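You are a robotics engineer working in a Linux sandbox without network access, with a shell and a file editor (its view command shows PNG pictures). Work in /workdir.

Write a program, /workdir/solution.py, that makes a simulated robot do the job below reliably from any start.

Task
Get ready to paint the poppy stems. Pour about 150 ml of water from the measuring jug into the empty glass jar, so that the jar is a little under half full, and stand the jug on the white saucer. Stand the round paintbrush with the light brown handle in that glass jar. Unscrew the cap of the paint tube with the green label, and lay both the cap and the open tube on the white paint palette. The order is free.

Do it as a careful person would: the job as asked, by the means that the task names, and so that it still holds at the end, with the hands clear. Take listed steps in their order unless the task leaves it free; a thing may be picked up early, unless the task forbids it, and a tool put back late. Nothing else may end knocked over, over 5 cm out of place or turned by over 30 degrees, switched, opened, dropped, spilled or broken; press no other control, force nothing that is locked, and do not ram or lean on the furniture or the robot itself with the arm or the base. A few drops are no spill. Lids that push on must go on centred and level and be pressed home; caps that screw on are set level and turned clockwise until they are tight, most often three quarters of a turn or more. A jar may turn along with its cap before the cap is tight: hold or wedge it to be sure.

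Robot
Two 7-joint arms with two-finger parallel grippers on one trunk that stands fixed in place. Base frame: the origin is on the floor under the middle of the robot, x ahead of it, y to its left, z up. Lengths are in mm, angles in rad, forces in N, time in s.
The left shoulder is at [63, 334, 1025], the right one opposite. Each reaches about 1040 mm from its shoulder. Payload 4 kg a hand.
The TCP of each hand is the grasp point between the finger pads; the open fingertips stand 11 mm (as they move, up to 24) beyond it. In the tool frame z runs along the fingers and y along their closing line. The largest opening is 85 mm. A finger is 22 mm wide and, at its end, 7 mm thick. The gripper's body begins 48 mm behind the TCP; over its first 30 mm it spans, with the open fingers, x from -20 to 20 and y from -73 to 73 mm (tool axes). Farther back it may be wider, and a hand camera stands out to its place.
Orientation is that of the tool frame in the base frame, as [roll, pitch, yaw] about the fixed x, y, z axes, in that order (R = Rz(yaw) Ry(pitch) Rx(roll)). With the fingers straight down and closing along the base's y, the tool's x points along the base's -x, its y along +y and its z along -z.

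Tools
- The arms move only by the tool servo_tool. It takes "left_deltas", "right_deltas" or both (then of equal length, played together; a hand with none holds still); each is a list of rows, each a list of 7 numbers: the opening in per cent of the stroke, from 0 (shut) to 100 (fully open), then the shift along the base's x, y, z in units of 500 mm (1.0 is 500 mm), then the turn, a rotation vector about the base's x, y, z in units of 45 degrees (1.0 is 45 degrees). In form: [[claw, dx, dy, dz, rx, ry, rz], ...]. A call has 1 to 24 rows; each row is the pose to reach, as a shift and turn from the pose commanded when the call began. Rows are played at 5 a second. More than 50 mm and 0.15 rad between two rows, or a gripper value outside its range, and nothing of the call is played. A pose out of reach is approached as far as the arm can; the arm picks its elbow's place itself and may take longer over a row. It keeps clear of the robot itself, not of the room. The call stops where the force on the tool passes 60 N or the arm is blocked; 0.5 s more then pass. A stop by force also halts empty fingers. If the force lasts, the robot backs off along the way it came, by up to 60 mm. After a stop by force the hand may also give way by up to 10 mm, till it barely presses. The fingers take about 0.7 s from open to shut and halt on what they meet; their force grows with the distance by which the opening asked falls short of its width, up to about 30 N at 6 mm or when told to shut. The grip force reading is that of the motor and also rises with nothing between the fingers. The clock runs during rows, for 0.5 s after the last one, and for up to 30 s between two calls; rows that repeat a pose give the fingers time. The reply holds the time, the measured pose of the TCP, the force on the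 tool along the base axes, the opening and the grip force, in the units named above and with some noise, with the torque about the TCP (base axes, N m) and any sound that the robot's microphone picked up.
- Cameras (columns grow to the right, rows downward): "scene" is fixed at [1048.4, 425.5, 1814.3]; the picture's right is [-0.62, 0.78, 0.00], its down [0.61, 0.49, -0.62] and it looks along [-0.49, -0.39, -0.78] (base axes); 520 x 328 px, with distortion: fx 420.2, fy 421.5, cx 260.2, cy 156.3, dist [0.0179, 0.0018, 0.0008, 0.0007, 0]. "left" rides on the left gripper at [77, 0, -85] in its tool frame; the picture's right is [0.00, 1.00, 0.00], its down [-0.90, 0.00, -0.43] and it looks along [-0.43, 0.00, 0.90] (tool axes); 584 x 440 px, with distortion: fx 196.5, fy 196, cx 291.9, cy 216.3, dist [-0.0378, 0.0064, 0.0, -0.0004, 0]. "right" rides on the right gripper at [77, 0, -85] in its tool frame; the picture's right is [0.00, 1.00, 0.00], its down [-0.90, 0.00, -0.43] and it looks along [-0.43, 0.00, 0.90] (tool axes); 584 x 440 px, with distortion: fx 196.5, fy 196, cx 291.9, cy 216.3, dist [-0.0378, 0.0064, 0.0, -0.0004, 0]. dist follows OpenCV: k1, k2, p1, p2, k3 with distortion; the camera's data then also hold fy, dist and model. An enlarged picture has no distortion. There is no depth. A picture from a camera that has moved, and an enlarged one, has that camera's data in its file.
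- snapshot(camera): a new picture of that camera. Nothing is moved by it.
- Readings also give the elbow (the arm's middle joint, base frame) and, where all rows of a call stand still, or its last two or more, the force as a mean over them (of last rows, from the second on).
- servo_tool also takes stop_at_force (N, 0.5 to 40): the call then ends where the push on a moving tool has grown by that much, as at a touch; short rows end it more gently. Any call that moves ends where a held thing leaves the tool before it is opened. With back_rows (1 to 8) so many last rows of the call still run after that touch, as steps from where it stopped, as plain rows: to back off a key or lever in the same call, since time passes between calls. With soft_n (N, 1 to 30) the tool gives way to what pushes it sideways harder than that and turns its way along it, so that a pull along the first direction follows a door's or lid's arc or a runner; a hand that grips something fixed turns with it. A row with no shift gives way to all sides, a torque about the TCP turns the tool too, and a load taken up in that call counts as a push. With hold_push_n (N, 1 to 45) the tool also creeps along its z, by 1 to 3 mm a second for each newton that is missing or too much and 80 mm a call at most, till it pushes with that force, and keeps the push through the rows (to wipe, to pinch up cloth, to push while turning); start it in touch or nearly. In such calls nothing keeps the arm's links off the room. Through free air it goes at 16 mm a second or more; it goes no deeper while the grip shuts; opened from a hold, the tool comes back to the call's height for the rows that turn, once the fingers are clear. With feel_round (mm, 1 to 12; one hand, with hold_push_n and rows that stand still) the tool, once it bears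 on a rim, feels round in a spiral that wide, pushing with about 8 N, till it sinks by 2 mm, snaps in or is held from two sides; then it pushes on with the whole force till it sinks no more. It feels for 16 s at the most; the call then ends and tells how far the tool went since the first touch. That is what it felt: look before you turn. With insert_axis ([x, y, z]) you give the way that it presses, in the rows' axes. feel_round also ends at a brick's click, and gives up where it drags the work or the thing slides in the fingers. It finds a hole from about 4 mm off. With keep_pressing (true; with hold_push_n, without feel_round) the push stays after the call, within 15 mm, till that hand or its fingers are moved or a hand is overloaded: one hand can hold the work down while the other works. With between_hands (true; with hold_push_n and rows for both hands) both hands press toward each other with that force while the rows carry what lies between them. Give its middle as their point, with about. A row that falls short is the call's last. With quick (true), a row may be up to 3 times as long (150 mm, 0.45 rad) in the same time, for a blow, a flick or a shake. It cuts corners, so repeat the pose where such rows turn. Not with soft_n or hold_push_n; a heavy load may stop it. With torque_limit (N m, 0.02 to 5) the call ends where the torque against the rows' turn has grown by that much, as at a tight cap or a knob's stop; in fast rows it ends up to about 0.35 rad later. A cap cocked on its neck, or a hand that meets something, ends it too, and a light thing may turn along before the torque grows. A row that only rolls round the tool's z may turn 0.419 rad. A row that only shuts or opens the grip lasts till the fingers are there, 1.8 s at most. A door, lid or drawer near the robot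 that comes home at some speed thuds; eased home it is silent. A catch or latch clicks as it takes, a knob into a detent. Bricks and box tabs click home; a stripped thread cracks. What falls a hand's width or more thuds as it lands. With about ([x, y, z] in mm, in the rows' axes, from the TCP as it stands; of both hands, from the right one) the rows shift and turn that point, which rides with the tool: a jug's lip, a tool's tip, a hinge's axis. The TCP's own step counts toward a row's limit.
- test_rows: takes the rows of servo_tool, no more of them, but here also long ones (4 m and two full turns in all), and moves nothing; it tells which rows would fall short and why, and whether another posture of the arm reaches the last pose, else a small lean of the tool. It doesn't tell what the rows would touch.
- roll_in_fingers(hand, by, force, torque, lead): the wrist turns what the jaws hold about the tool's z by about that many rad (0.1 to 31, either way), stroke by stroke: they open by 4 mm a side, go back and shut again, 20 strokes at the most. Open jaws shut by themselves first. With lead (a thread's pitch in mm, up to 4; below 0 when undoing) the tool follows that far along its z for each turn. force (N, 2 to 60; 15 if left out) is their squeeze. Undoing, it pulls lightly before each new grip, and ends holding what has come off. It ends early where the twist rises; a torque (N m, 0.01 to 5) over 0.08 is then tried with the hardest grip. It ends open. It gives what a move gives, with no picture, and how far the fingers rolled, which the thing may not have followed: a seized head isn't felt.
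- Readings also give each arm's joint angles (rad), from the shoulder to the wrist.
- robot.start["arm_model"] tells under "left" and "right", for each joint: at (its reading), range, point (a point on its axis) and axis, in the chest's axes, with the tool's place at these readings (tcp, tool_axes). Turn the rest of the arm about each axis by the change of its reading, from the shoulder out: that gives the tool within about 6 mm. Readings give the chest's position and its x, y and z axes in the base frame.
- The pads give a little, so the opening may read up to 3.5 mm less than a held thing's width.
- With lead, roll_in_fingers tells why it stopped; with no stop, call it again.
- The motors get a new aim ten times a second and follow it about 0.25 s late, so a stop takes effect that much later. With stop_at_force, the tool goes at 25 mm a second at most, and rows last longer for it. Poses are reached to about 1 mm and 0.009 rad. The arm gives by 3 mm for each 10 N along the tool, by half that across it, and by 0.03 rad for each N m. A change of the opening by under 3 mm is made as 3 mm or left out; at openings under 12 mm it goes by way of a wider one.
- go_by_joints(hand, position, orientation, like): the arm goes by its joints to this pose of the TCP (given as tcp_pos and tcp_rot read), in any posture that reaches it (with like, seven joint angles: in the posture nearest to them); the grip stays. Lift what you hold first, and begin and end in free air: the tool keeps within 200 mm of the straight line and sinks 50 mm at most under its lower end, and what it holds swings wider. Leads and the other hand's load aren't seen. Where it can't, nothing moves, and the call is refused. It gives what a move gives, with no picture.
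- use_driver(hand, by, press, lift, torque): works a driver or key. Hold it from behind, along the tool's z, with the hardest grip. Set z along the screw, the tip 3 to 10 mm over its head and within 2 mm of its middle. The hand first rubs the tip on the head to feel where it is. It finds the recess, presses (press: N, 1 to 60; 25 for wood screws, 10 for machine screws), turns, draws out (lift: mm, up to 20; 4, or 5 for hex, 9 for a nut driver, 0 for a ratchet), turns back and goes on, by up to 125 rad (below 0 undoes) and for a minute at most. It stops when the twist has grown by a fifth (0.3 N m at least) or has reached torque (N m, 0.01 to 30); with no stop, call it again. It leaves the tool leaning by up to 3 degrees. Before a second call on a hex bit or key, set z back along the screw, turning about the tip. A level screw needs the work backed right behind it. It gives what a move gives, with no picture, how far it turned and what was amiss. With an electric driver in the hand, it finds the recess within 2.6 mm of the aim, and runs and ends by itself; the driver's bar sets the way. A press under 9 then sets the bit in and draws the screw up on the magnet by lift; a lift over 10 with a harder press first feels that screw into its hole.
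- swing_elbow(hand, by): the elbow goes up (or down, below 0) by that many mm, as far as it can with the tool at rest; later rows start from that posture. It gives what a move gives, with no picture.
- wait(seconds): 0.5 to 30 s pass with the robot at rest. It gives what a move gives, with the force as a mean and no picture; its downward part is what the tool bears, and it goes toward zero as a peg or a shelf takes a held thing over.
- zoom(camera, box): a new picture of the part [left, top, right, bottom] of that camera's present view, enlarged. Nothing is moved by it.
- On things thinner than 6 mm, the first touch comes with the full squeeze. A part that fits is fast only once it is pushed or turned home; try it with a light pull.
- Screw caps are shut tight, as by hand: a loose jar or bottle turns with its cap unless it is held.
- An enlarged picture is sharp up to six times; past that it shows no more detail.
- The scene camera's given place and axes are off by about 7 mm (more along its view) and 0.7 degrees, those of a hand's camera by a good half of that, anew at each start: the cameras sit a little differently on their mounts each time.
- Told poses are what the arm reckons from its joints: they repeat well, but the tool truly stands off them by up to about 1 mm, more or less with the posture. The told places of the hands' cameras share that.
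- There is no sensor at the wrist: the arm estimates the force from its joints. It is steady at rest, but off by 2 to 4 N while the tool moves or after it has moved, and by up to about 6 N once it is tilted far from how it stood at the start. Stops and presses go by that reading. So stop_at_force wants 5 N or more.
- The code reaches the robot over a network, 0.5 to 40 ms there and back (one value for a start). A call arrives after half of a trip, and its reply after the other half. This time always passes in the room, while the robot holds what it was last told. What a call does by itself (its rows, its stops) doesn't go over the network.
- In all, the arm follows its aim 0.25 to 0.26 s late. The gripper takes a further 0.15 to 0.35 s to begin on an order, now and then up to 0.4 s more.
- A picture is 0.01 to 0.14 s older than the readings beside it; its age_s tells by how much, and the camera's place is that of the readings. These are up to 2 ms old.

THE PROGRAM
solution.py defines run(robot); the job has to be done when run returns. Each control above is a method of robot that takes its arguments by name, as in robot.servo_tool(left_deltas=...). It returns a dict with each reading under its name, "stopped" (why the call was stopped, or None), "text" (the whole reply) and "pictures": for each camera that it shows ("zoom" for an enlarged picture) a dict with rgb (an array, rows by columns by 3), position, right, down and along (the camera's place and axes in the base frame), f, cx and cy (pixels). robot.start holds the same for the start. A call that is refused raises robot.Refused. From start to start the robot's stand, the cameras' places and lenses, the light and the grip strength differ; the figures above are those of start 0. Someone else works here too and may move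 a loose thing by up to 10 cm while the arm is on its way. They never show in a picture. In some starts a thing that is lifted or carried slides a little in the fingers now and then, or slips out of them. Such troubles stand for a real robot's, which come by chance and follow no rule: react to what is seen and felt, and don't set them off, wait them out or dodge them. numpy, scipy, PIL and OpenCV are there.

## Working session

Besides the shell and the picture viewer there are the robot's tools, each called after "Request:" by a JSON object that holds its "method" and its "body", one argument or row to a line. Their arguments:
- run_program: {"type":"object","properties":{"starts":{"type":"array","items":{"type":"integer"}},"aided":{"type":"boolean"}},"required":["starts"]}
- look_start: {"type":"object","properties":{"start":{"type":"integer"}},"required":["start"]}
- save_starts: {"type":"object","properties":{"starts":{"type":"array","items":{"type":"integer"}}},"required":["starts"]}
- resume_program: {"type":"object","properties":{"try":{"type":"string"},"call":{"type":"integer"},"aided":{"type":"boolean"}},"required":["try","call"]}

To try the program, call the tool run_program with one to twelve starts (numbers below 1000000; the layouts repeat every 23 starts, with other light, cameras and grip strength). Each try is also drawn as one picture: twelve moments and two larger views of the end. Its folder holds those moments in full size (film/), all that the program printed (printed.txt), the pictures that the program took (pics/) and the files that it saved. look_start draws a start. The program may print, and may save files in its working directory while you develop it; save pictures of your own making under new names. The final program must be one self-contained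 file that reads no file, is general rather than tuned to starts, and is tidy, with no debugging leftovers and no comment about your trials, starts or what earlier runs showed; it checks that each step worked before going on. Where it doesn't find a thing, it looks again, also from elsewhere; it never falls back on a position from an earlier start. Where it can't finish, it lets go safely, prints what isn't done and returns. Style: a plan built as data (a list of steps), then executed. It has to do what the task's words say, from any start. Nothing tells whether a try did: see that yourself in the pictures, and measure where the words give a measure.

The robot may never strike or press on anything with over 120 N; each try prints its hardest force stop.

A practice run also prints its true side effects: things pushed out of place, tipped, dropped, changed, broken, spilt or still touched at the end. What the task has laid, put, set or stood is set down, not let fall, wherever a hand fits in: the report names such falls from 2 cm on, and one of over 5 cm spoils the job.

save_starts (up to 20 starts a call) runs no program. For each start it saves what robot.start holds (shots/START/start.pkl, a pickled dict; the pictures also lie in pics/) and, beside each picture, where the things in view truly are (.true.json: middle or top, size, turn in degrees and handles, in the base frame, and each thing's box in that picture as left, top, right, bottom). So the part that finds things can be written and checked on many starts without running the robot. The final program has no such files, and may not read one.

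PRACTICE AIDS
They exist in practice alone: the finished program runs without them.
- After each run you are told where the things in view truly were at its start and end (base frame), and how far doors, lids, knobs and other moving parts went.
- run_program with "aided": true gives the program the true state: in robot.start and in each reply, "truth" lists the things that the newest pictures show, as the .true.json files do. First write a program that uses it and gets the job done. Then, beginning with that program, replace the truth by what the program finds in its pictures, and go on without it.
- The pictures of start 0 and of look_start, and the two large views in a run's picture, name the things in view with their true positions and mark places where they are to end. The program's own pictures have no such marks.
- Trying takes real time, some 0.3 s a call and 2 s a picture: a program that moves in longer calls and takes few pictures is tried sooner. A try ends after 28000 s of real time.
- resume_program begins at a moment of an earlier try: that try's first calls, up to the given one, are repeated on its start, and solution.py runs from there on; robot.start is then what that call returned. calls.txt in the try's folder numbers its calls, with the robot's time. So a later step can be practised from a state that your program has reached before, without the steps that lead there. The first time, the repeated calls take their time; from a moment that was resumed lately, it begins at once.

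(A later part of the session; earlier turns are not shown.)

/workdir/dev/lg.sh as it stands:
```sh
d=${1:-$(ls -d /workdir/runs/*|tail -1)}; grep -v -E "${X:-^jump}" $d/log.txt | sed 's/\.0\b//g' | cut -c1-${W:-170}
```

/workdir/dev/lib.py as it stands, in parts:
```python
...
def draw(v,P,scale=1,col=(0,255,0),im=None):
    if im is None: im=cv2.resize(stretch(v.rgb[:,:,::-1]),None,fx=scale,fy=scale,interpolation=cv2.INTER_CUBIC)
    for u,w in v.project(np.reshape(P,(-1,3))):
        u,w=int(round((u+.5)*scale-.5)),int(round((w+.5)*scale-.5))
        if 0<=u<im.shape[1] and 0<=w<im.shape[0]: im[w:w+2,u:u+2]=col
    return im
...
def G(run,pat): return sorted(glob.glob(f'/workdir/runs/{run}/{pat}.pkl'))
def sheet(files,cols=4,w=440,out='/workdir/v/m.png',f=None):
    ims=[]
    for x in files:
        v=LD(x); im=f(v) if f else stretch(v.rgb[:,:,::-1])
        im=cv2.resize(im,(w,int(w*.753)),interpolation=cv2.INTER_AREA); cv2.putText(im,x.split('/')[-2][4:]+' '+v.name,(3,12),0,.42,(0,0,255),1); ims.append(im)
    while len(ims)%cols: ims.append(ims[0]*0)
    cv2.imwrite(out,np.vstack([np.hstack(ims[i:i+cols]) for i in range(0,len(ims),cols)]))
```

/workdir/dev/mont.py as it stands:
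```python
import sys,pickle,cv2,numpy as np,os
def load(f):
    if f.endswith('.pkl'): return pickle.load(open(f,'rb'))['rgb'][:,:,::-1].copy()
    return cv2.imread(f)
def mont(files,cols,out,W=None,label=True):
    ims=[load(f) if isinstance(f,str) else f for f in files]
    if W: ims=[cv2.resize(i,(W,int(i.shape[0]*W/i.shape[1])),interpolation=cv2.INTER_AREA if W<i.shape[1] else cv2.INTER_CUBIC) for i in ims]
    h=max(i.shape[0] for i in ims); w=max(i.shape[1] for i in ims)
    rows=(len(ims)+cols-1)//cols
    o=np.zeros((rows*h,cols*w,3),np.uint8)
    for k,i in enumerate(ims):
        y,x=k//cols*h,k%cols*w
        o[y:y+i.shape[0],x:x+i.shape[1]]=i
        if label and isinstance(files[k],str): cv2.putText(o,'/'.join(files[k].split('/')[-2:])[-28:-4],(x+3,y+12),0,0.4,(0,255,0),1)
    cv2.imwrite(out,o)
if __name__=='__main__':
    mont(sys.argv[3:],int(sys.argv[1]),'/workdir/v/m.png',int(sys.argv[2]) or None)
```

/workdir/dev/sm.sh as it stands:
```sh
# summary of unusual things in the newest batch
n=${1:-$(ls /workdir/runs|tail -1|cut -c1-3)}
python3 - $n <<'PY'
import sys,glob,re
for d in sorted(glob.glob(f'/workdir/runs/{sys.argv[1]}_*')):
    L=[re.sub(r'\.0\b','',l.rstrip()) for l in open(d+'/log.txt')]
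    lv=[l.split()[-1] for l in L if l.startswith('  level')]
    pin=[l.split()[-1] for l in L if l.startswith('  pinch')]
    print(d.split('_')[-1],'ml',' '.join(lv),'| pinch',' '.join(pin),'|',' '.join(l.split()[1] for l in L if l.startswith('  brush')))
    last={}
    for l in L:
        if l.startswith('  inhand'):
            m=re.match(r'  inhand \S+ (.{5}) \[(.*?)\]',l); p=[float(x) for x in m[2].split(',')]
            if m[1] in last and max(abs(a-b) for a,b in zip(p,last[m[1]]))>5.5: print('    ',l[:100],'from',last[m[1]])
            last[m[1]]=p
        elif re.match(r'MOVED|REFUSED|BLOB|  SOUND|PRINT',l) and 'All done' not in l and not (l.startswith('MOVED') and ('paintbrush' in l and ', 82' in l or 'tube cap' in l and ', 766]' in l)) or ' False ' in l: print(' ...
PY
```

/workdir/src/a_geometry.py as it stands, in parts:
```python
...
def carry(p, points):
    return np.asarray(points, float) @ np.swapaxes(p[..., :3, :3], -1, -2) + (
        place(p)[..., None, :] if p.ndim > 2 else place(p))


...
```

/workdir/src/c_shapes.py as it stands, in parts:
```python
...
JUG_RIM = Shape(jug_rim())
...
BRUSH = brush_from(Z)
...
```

Request:
{"method": "run_program", "body": {
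  "starts": [24,3,30],
  "aided": true
}}

```text
start 24: the program ran to its end; ended at 495 s after 196 calls; force stops 0; side effects: none; picture: runs/035_start24/film.png
truly, at the start (base frame, mm): measuring jug middle [530.0, -345.0, 822.0], turned -90.0 degrees; glass jar middle [590.0, -210.0, 802.0], turned -90.0 degrees; saucer middle [730.0, -460.0, 760.0], turned -90.0 degrees; round paintbrush middle [528.0, -76.0, 769.0], turned 168.0 degrees; sap green paint tube middle [461.0, -193.0, 757.0], turned 1.0 degrees; paint palette middle [467.0, 316.0, 765.0], turned -84.0 degrees; poppy page middle [539.0, 19.0, 765.0], turned to -0.0 degrees (shut 0.0, open 160.0); sketchbook middle [533.0, 30.0, 761.0], turned -61.0 degrees; tube cap middle [460.0, -154.0, 759.0], turned 1.0 degrees
truly, at the end (base frame, mm): measuring jug middle [719.0, -448.0, 834.0], turned 135.0 degrees; glass jar middle [590.0, -210.0, 802.0], turned -90.0 degrees; saucer middle [729.0, -460.0, 760.0], turned -90.0 degrees; round paintbrush middle [595.0, -202.0, 825.0], turned -33.0 degrees; sap green paint tube middle [525.0, 254.0, 768.0], turned -37.0 degrees; paint palette middle [467.0, 316.0, 765.0], turned -84.0 degrees; tube cap middle [519.0, 352.0, 766.0], turned 90.0 degrees; palette lid middle [466.0, 312.0, 754.0], turned -84.0 degrees; pencil sketch middle [514.0, 591.0, 750.0], its own corners [[397.0, 730.0, 751.0], [422.0, 434.0, 750.0], [631.0, 452.0, 750.0], [606.0, 748.0, 750.0]], 100% lying open; poppy study card middle [700.0, -280.0, 750.0], turned -86.0 degrees
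truly, parts that move: poppy page turns from 0 (shut) to 160 (open) degrees: -0 at the start, -0 to -0 on the way, -0 at the end; brass hook turns from 0 (shut) to 80 (open) degrees: 80 at the start, 80 to 80 on the way, 80 at the end; bamboo slats turns from 115 (shut) to 0 (open) degrees: 115.5 at the start, 115.5 to 115.5 on the way, 115.5 at the end; bamboo slats turns from 62 (shut) to 0 (open) degrees: 62.3 at the start, 62.3 to 62.3 on the way, 62.3 at the end; bamboo slats turns from 30 (shut) to 0 (open) degrees: 2.3 at the start, 2.3 to 2.3 on the way, 2.3 at the end; bamboo slats turns from 30 (shut) to 0 (open) degrees: -0 at the start, -0 to -0 on the way, -0 at the end; bamboo slats turns from 30 (shut) to 0 (open) degrees: 0 at the start, 0 to 0 on the way, 0 at the end; bamboo slats turns from 115 (shut) to 0 (open) degrees: 115.5 at the start, 115.5 to 115.5 on the way, 115.5 at the end
All done.

start 3: the program ran to its end; ended at 536 s after 205 calls; force stops 0; side effects: none; picture: runs/035_start3/film.png
truly, at the start (base frame, mm): measuring jug middle [580.0, -295.0, 822.0], turned -90.0 degrees; glass jar middle [640.0, -160.0, 802.0], turned -90.0 degrees; saucer middle [780.0, -410.0, 760.0], turned -90.0 degrees; round paintbrush middle [578.0, -26.0, 769.0], turned 168.0 degrees; sap green paint tube middle [511.0, -143.0, 757.0], turned 1.0 degrees; paint palette middle [517.0, 366.0, 765.0], turned -84.0 degrees; poppy page middle [589.0, 69.0, 765.0], turned to -0.0 degrees (shut 0.0, open 160.0); sketchbook middle [583.0, 80.0, 761.0], turned -61.0 degrees; tube cap middle [510.0, -104.0, 759.0], turned 1.0 degrees; palette lid middle [516.0, 362.0, 754.0], turned -84.0 degrees
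truly, at the end (base frame, mm): measuring jug middle [769.0, -400.0, 834.0], turned 137.0 degrees; glass jar middle [640.0, -160.0, 802.0], turned -90.0 degrees; saucer middle [781.0, -411.0, 760.0], turned -90.0 degrees; round paintbrush middle [582.0, -22.0, 770.0], turned 167.0 degrees; sap green paint tube middle [575.0, 308.0, 768.0], turned -38.0 degrees; paint palette middle [517.0, 366.0, 765.0], turned -84.0 degrees; tube cap middle [571.0, 404.0, 766.0], turned 90.0 degrees; palette lid middle [516.0, 362.0, 754.0], turned -84.0 degrees; pencil sketch middle [564.0, 641.0, 750.0], its own corners [[447.0, 780.0, 751.0], [472.0, 484.0, 750.0], [681.0, 502.0, 750.0], [656.0, 798.0, 750.0]], 100% lying open
truly, parts that move: poppy page turns from 0 (shut) to 160 (open) degrees: -0 at the start, -0 to -0 on the way, -0 at the end; bamboo slats turns from 62 (shut) to 0 (open) degrees: 62.3 at the start, 62.3 to 62.3 on the way, 62.3 at the end; bamboo slats turns from 115 (shut) to 0 (open) degrees: 115.5 at the start, 115.5 to 115.5 on the way, 115.5 at the end; bamboo slats turns from 62 (shut) to 0 (open) degrees: 62.3 at the start, 62.3 to 62.3 on the way, 62.3 at the end; bamboo slats turns from 30 (shut) to 0 (open) degrees: -0 at the start, -0 to -0 on the way, -0 at the end; bamboo slats turns from 30 (shut) to 0 (open) degrees: 2.3 at the start, 2.3 to 2.3 on the way, 2.3 at the end; bamboo slats turns from 30 (shut) to 0 (open) degrees: 0 at the start, 0 to 0 on the way, 0 at the end
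stand_brush: the left arm can't reach [432. -13. 966.]
stand_brush: the left arm can't reach [432. -13. 966.]
stand_brush: the left arm can't reach [432. -13. 966.]
stand_brush: the left arm can't reach [432. -13. 966.]
Not done: the brush stands in the jar

start 30: the program ran to its end; ended at 500 s after 196 calls; force stops 0; side effects: none; picture: runs/035_start30/film.png
truly, at the start (base frame, mm): measuring jug middle [530.0, -345.0, 822.0], turned -90.0 degrees; glass jar middle [590.0, -210.0, 802.0], turned -90.0 degrees; saucer middle [730.0, -460.0, 760.0], turned -90.0 degrees; round paintbrush middle [528.0, -76.0, 769.0], turned 168.0 degrees; sap green paint tube middle [461.0, -193.0, 757.0], turned 1.0 degrees; paint palette middle [467.0, 316.0, 765.0], turned -84.0 degrees; poppy page middle [539.0, 19.0, 765.0], turned to -0.0 degrees (shut 0.0, open 160.0); sketchbook middle [533.0, 30.0, 761.0], turned -61.0 degrees
truly, at the end (base frame, mm): measuring jug middle [716.0, -449.0, 834.0], turned 136.0 degrees; glass jar middle [590.0, -210.0, 802.0], turned -90.0 degrees; saucer middle [729.0, -460.0, 760.0], turned -89.0 degrees; round paintbrush middle [594.0, -201.0, 825.0], turned -30.0 degrees; sap green paint tube middle [526.0, 260.0, 768.0], turned -36.0 degrees; paint palette middle [467.0, 316.0, 765.0], turned -84.0 degrees; tube cap middle [521.0, 356.0, 766.0], turned 90.0 degrees; palette lid middle [466.0, 312.0, 754.0], turned -84.0 degrees; pencil sketch middle [514.0, 591.0, 750.0], its own corners [[397.0, 730.0, 751.0], [422.0, 434.0, 750.0], [631.0, 452.0, 750.0], [606.0, 748.0, 750.0]], 100% lying open; poppy study card middle [700.0, -280.0, 750.0], turned -86.0 degrees
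truly, parts that move: poppy page turns from 0 (shut) to 160 (open) degrees: -0 at the start, -0 to -0 on the way, -0 at the end; bamboo slats turns from 62 (shut) to 0 (open) degrees: 62.3 at the start, 62.3 to 62.3 on the way, 62.3 at the end; bamboo slats turns from 30 (shut) to 0 (open) degrees: 2.3 at the start, 2.3 to 2.3 on the way, 2.3 at the end; bamboo slats turns from 115 (shut) to 0 (open) degrees: 115.5 at the start, 115.5 to 115.5 on the way, 115.5 at the end; bamboo slats turns from 30 (shut) to 0 (open) degrees: -0 at the start, -0 to -0 on the way, -0 at the end; bamboo slats turns from 30 (shut) to 0 (open) degrees: 0 at the start, 0 to 0 on the way, 0 at the end; bamboo slats turns from 34 (shut) to 0 (open) degrees: 33.7 at the start, 33.7 to 33.7 on the way, 33.7 at the end
All done.
```

```bash
cd /workdir && bash dev/sm.sh; grep -h -E "follow|lay_.*palette|stand_brush_l|inhand.*brush" runs/035_*/log.txt | sed 's/\.0\b//g; s/  */ /g' | cut -c1-140
```

```text
start24 ml 0 36.56 86.59 136.62 153.94 | pinch 4.6 | 0.57
       inhand 135.8 g jug [1, -59, 60] z 894 -76 50 gap 48.4 37.6 from [0.0, -62.0, 54.0]
start3 ml 0 3.85 61.58 121.23 152.01 | pinch 2.2 3.1 0.6 4.3 | 
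       inhand 130 g jug [-2, -58, 63] z 849 -81 3 gap 48.3 20.4 from [-1.0, -61.0, 55.0]
     MOVED 237 sap green paint tube [511, -143, 757] 1 -> [514, -142, 757] 3 87 tcp [441, 435, 1099] [514, -133, 778]
     PRINT stand_brush: the left arm can't reach [432. -13. 966.]
     PRINT stand_brush: the left arm can't reach [432. -13. 966.]
     PRINT stand_brush: the left arm can't reach [432. -13. 966.]
     PRINT stand_brush: the left arm can't reach [432. -13. 966.]
     PRINT Not done: the brush stands in the jar
start30 ml 0 0 50.03 123.15 161.63 | pinch 3.5 | 0.53
 follow 014_take_jug_r [0.38] turn [0, -1.6, -2.1] err [-0.3 -0.6 2.1] was [-0.2 1.5 2.5]
 follow 019_pour_r [0.34] turn [-4, 2.5, 0.7] err [-1.2 0.4 -0. ] was [-1.3 6.9 3.6]
 follow 022_pour_r [0.41] turn [0.6, 1.5, 1.9] err [-0.7 -0.3 -1.5] was [-1.9 -0.2 -0.4]
 follow 025_pour_r [0.38] turn [0.3, -0.8, -1.4] err [-1. 0.2 -3.4] was [-0.8 0.8 -1.5]
 follow 028_pour_r [0.41] turn [-0.6, 1.9, 1.6] err [-0.8 0.1 -2.2] was [-1.2 0.7 -2.7]
 follow 030_stand_jug_r [0.56] turn [-0.1, -0.6, 1.3] err [-0.7 1.3 0.1] was [-1.5 1.6 -0.1]
 follow 035_unscrew_cap_r [0.59, 0.59] turn [-0.5, -3.2, -0.5] err [-0.2 -1. 4. ] was [-0.2 -0.7 0.7]
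 see 037_lay_cap_l palette True 0.45 shift 1.2 err [ 4.7 -0.7 2.3] -0.2
 see 038_lay_cap_l palette True 0.28 shift 2.4 err [4.8 1.6 2.3] 0
 see 041_lay_tube_l palette True 0.45 shift 0.2 err [ 4.6 -1.1 2.3] -0.3
 see 042_lay_tube_r palette True 0.29 shift 2 err [ 2.9 -0. 2.3] -0.4
 inhand 412.4 brush [-58, -1, 19] z 810 168 90 gap 4.9 35.2
 follow 048_stand_brush_l [0.28] turn [-2.1, -4.6, -3.5] err [-1.8 0.5 0.9] was [0.5 0.9 1.1]
 see 049_stand_brush_l glass jar True 0.49 shift 0.6 err [ 0.4 -0.4 2.3] 0
 follow 014_take_jug_r [0.4] turn [-2, -0.8, 0.2] err [ 2.1 -3.7 3. ] was [1.4 1.3 4.1]
 follow 019_pour_r [0.38] turn [-2, -0.8, -1.1] err [ 2. -0.9 4.6] was [ 1. 10.2 12.2]
 follow 022_pour_r [0.44] turn [1.7, -1, -2.4] err [-1.6 -1.2 -3.3] was [ 1.8 -0.6 3.8]
 follow 025_pour_r [0.41] turn [-0.6, 2.7, 3] err [ 1.2 -0.5 -2.4] was [-1.6 -0.9 -3.2]
 follow 028_pour_r [0.43] turn [0.7, -1.7, -1.4] err [ 0.3 -0.1 -2.6] was [ 1.6 -0.2 -2.3]
 follow 030_stand_jug_r [0.55] turn [0.4, 0.1, -2.1] err [-1.2 -0.1 -0.1] was [ 0. 1.1 -2. ]
 follow 035_unscrew_cap_r [0.46, 0.64] turn [-2.4, -4.8, 0.3] err [ 0.1 -1.5 1. ] was [ 0. -0.2 1.2]
 see 037_lay_cap_l palette True 0.44 shift 1.5 err [ 2.8 -0.8 1.1] -0.2
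 see 038_lay_cap_l palette True 0.28 shift 1.5 err [2.6 0.7 1.1] -0.1
 see 041_lay_tube_l palette True 0.44 shift 0.3 err [ 2.2 -0.7 1.1] -0.2
 see 042_lay_tube_r palette True 0.31 shift 1.9 err [2.2 1.3 1.1] -0.1
 inhand 419.1 brush [-57, 1, 19] z 810 167 90 gap 4.8 18.7
 inhand 435.2 brush [-59, -1, 19] z 965 -30 27 gap 4.8 18.9
 inhand 458.5 brush [-62, 0, 21] z 1004 -74 89 gap 4.4 18.1
 inhand 517.6 brush [-61, 1, 18] z 769 167 91 gap 4.4 18.5
 follow 014_take_jug_r [0.57] turn [-4.6, 0.8, -0.7] err [-2.4 -3.8 1.2] was [-0.3 2.2 8.5]
 follow 019_pour_r [0.34] turn [-1, 0.2, -0.4] err [-2.6 -2.7 2.9] was [-2.1 -2.1 4.3]
 follow 022_pour_r [0.37] turn [0.9, 0.3, 0.5] err [-3. -2.4 -0.7] was [-2.5 -2.2 2.7]
 follow 025_pour_r [0.39] turn [0.8, 0, -0.1] err [-2.6 -2.5 -3.4] was [-2.2 -2.2 -1.1]
 follow 028_pour_r [0.4] turn [1.3, 1.1, 1.9] err [-2. -3.6 -3.3] was [-3.5 -3.2 -2. ]
 follow 030_stand_jug_r [0.49] turn [-0.1, -0.6, 1.7] err [-2.9 2.6 -2.8] was [-3.1 1.3 -4.3]
 follow 035_unscrew_cap_r [0.56, 0.58] turn [-3.5, -2.1, 0.7] err [-0.4 -0.1 0.5] was [-0.1 -1.5 0.5]
 see 037_lay_cap_l palette True 0.4 shift 2.3 err [ 0.7 -0.8 1.9] -0.2
 see 038_lay_cap_l palette True 0.25 shift 2.6 err [3. 0.3 1.9] -0.1
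 see 041_lay_tube_l palette True 0.39 shift 0.7 err [ 1. -1. 1.9] -0.2
 see 042_lay_tube_r palette True 0.33 shift 3 err [3.3 1. 1.9] -0.3
 inhand 417.4 brush [-59, -0, 20] z 809 168 90 gap 4.8 34.8
 follow 048_stand_brush_l [0.37] turn [1.3, 1.3, 2.3] err [ 3.5 -2.8 -2. ] was [0.4 0.7 1.8]
 see 049_stand_brush_l glass jar True 0.51 shift 4 err [-1.6 -2.2 1.9] 0
```

```bash
cd /workdir && ls runs | tail -4 && wc -l src/*.py | tail -1 && bash dev/lg.sh runs/035_start3 | sed -n '2,36p' | grep -v -E "see|follow"; grep -h -E "^jump left" runs/035_start24/log.txt | tail -8 | cut -c1-140; echo; for d in runs/03[345]_*; do echo -n "${d##*start}:$(grep -m1 'grip right' $d/log.txt | awk '{print $NF}') "; done
```

```text
034_start29
035_start24
035_start3
035_start30
 1263 total
find_saucer 72.3 cpu 30
take_jug 103.1 cpu 30
  grip right 0 49 21.5
  inhand 119.9 g jug [-1, -61, 55] z 857 -91 1 gap 48.3 21.1
bring_jug_to_jar 119.9 cpu 31
  inhand 130 g jug [-2, -58, 63] z 849 -81 3 gap 48.3 20.4
pour 130.9 cpu 32
  inhand 136.5 g jug [-2, -60, 68] z 886 -83 49 gap 47.9 19.1
  level 017_pour_l None 0
  level 020_pour_l 4 3.85
  level 023_pour_l 19 61.58
  level 026_pour_l 34.5 121.23
  level 029_pour_l 42.5 152.01
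take_jug 183.3 cpu 33
stand_jug 183.3 cpu 33
  stop 204.2 in row 9 (right hand): the force on the tool changed [723.2, -359.3, 899.4]
check_jug 208.6 cpu 33
jump left 388.6 [443.0, 434.0, 1100.0] [-0.17, 0.2, 0.13, 1.47, -0.03, 1.48, -1.8] [140.0, 349.0, 1437.0]
jump left 438.6 [379.0, -63.0, 967.0] [1.37, 0.54, 0.18, 2.53, -0.59, -1.1, -0.04] [109.0, 120.0, 1386.0]
jump left 460.5 [443.0, 434.0, 1100.0] [-0.2, 0.2, 0.08, 1.46, -0.02, 1.48, -1.81] [142.0, 352.0, 1437.0]
jump left 478.2 [390.0, 315.0, 1077.0] [-0.08, 0.06, -0.13, 1.7, 0.01, 1.38, 0.0] [82.0, 337.0, 1445.0]
jump left 480.1 [442.0, 347.0, 967.0] [-0.06, 0.26, -0.02, 1.83, 0.01, 1.06, 0.0] [168.0, 342.0, 1431.0]
jump left 486.9 [390.0, 315.0, 1077.0] [-0.01, 0.05, -0.06, 1.7, 0.0, 1.39, 0.01] [81.0, 336.0, 1445.0]
jump left 488.5 [451.0, 266.0, 998.0] [0.14, 0.26, -0.03, 1.72, 0.01, 1.16, 0.0] [168.0, 321.0, 1431.0]
jump left 494.5 [443.0, 434.0, 1100.0] [-0.17, 0.19, 0.13, 1.47, -0.02, 1.48, -1.8] [140.0, 349.0, 1437.0]

14:41.0 15:36.4 16:38.4 17:21.6 18:43.3 19:22.0 20:32.6 21:37.3 22:41.6 23:34.3 24:38.6 25:33.4 26:40.8 27:40.6 28:38.7 29:38.0 24:38.5 3:21.5 30:38.0 
```

```bash
cd /workdir && python3 -c "
exec(open('dev/lib.py').read())
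def f(v):
    P,H,g=v.pic['hands']['right']
    return draw(v,carry(P@H,(BRUSH if 'brush' in v.name else JUG_RIM).points))
sheet(G('035_start3','0[123][0-9]_*_r')[4:10]+G('035_start24','048*')+G('035_start30','048*'),f=f)"
```

```text
(no output)
```

View /workdir/v/m.png

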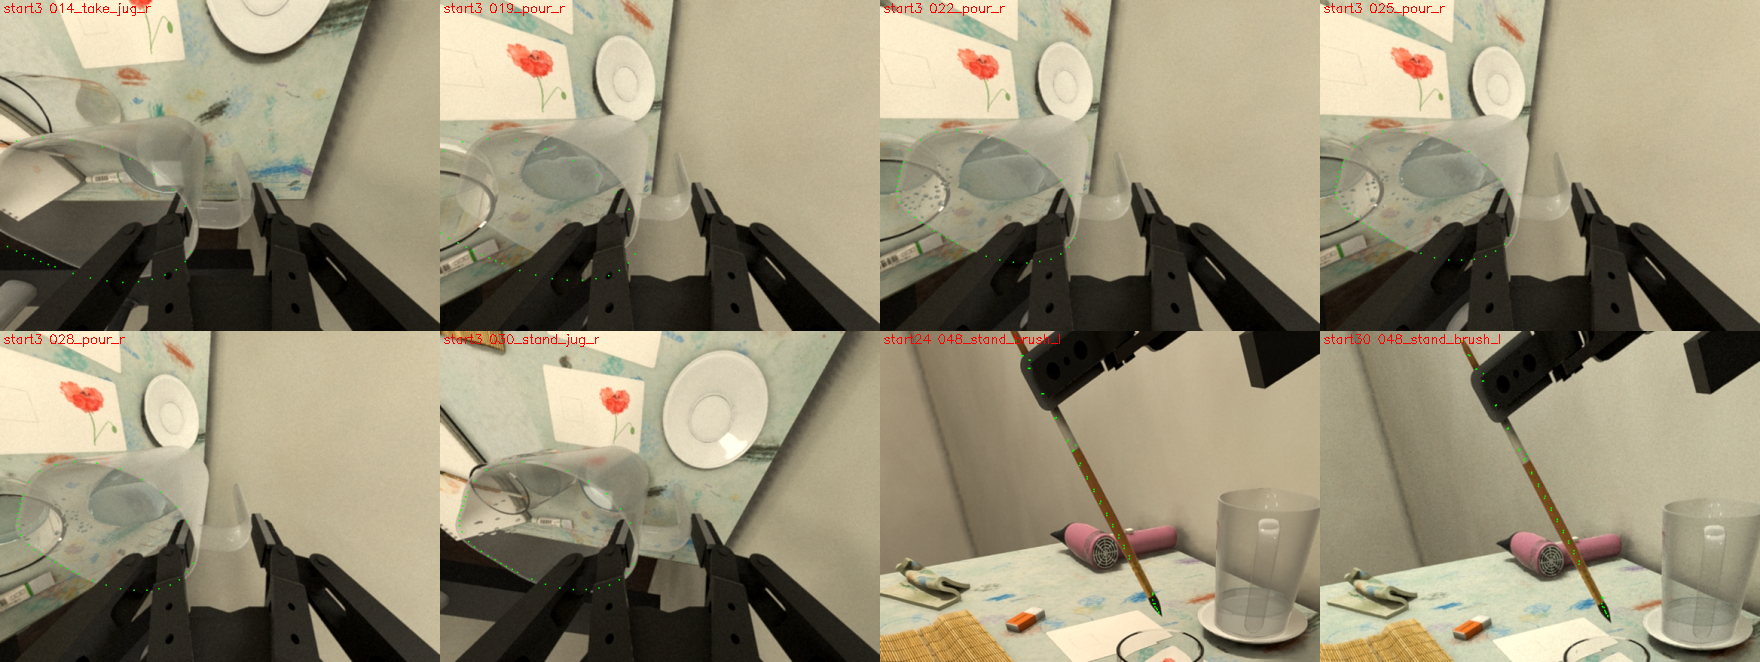

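```bash
cd /workdir && ls && wc -l src/* && cat src/a_geometry.py src/b_view.py
```

```text
__pycache__
dev
pics
runs
shots
solution.py
src
start0
truth.txt
v
   90 src/a_geometry.py
   41 src/b_view.py
  278 src/c_shapes.py
   82 src/d_calib.py
  225 src/e_robot.py
  147 src/f_studio.py
  158 src/g_water.py
  102 src/h_tube.py
   80 src/i_brush.py
   60 src/j_plan.py
 1263 total
"""Get ready to paint: fill the jar, stand the jug and the brush, open the green tube.

Lengths are in mm, angles in degrees (joint angles in rad), volumes in ml.
A pose is a 4 x 4 matrix; unless said otherwise it is given in the base frame.
"""
from dataclasses import dataclass
from typing import Callable

import cv2
import numpy as np
from scipy.optimize import brentq, least_squares
from scipy.spatial.transform import Rotation


class Failed(Exception):
    """A step did not work; the text says what was seen or felt."""


# ---------------------------------------------------------------- geometry

X, Y, Z = np.eye(3)


def unit(v):
    return np.asarray(v, float) / np.linalg.norm(v)


def heading(angle):
    a = np.radians(angle)
    return np.stack([np.cos(a), np.sin(a), 0 * a], -1)


def azimuth(v):
    return np.degrees(np.arctan2(v[1], v[0]))


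def pose(position=(0, 0, 0), axes=np.eye(3)):
    position, axes = np.asarray(position, float), np.asarray(axes, float)
    out = np.zeros(np.broadcast_shapes(position.shape[:-1], axes.shape[:-2]) + (4, 4))
    out[..., :3, :3], out[..., :3, 3], out[..., 3, 3] = axes, position, 1
    return out


def turn(vector):
    return pose(axes=Rotation.from_rotvec(vector, degrees=True).as_matrix())


def nudge(change):
    """The pose for a shift (three numbers) and a turn (three more)."""
    return pose(change[..., :3]) @ turn(change[..., 3:6])


def frame(position, z, x):
    """The pose with this z axis whose x axis points as nearly as it can along x."""
    z = unit(z)
    x = unit(x - z * np.dot(x, z))
    return pose(position, np.column_stack([x, np.cross(z, x), z]))


def place(p):
    return p[..., :3, 3]


def yaw(p):
    return azimuth(p[:3, 0])


def carry(p, points):
    return np.asarray(points, float) @ np.swapaxes(p[..., :3, :3], -1, -2) + (
        place(p)[..., None, :] if p.ndim > 2 else place(p))


def difference(a, b):
    """The shift and the rotation vector, in base axes, that lead from pose a to pose b."""
    spin = Rotation.from_matrix(b[:3, :3] @ a[:3, :3].T).as_rotvec(degrees=True)
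    return place(b) - place(a), spin


def apart(a, b):
    """The horizontal distance between two points."""
    return float(np.hypot(*(np.asarray(a) - b)[:2]))


def hand_down(position, camera_side, lean=0, toward=0):
    """A tool pose with the fingers down, or leaning so that they point toward an azimuth."""
    down = frame((0, 0, 0), -Z, heading(camera_side))
    return pose(position) @ turn(lean * heading(toward - 90)) @ down


inverse = np.linalg.inv


# ---------------------------------------------------------------- pictures

# The channels of View.image (lighter, redder, yellower) are logarithms of the colours,
# so their differences don't depend on light or colour cast.
CHANNELS = np.array([[1 / 3, 1 / 3, 1 / 3], [1, -1, 0], [0.5, 0.5, -1]], np.float32)


class View:
    """A picture without distortion, and the pose of the hand whose camera took it."""

    def __init__(self, picture, tool, mount_error):
        colours = np.log(picture["rgb"].astype(np.float32) + 12) @ CHANNELS.T
        self.image = cv2.GaussianBlur(colours, (0, 0), 1.0)
        self.focal, self.centre = picture["f"], np.array([picture["cx"], picture["cy"]])
        axes = np.column_stack([picture[k] for k in ("right", "down", "along")])
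        self.tool, self.mount = tool, inverse(tool) @ pose(picture["position"], axes)
        self.correct(mount_error)

    def correct(self, mount_error):
        self.camera = self.tool @ self.mount @ nudge(mount_error)

    def project(self, points):
        local = (points - place(self.camera)) @ self.camera[:3, :3]
        return self.centre + self.focal * local[..., :2] / np.maximum(local[..., 2:], 1)

    def rays(self, pixels):
        local = np.c_[(pixels - self.centre) / self.focal, np.ones(len(pixels))]
        return local @ self.camera[:3, :3].T / np.linalg.norm(local, axis=1, keepdims=True)

    def sample(self, points):
        """The colours at a 2-D array of points; NaN where a point is out of the picture."""
        pixels = self.project(points).clip(-9, 9999).astype(np.float32)
        return cv2.remap(self.image, pixels, None, cv2.INTER_LINEAR, borderValue=(np.nan,) * 3)


def grid(centre, half, step):
    """A level square of points; x grows along its rows and y down its columns."""
    steps = np.arange(-half, half, step)
    return centre + steps[None, :, None] * X + steps[:, None, None] * Y
```

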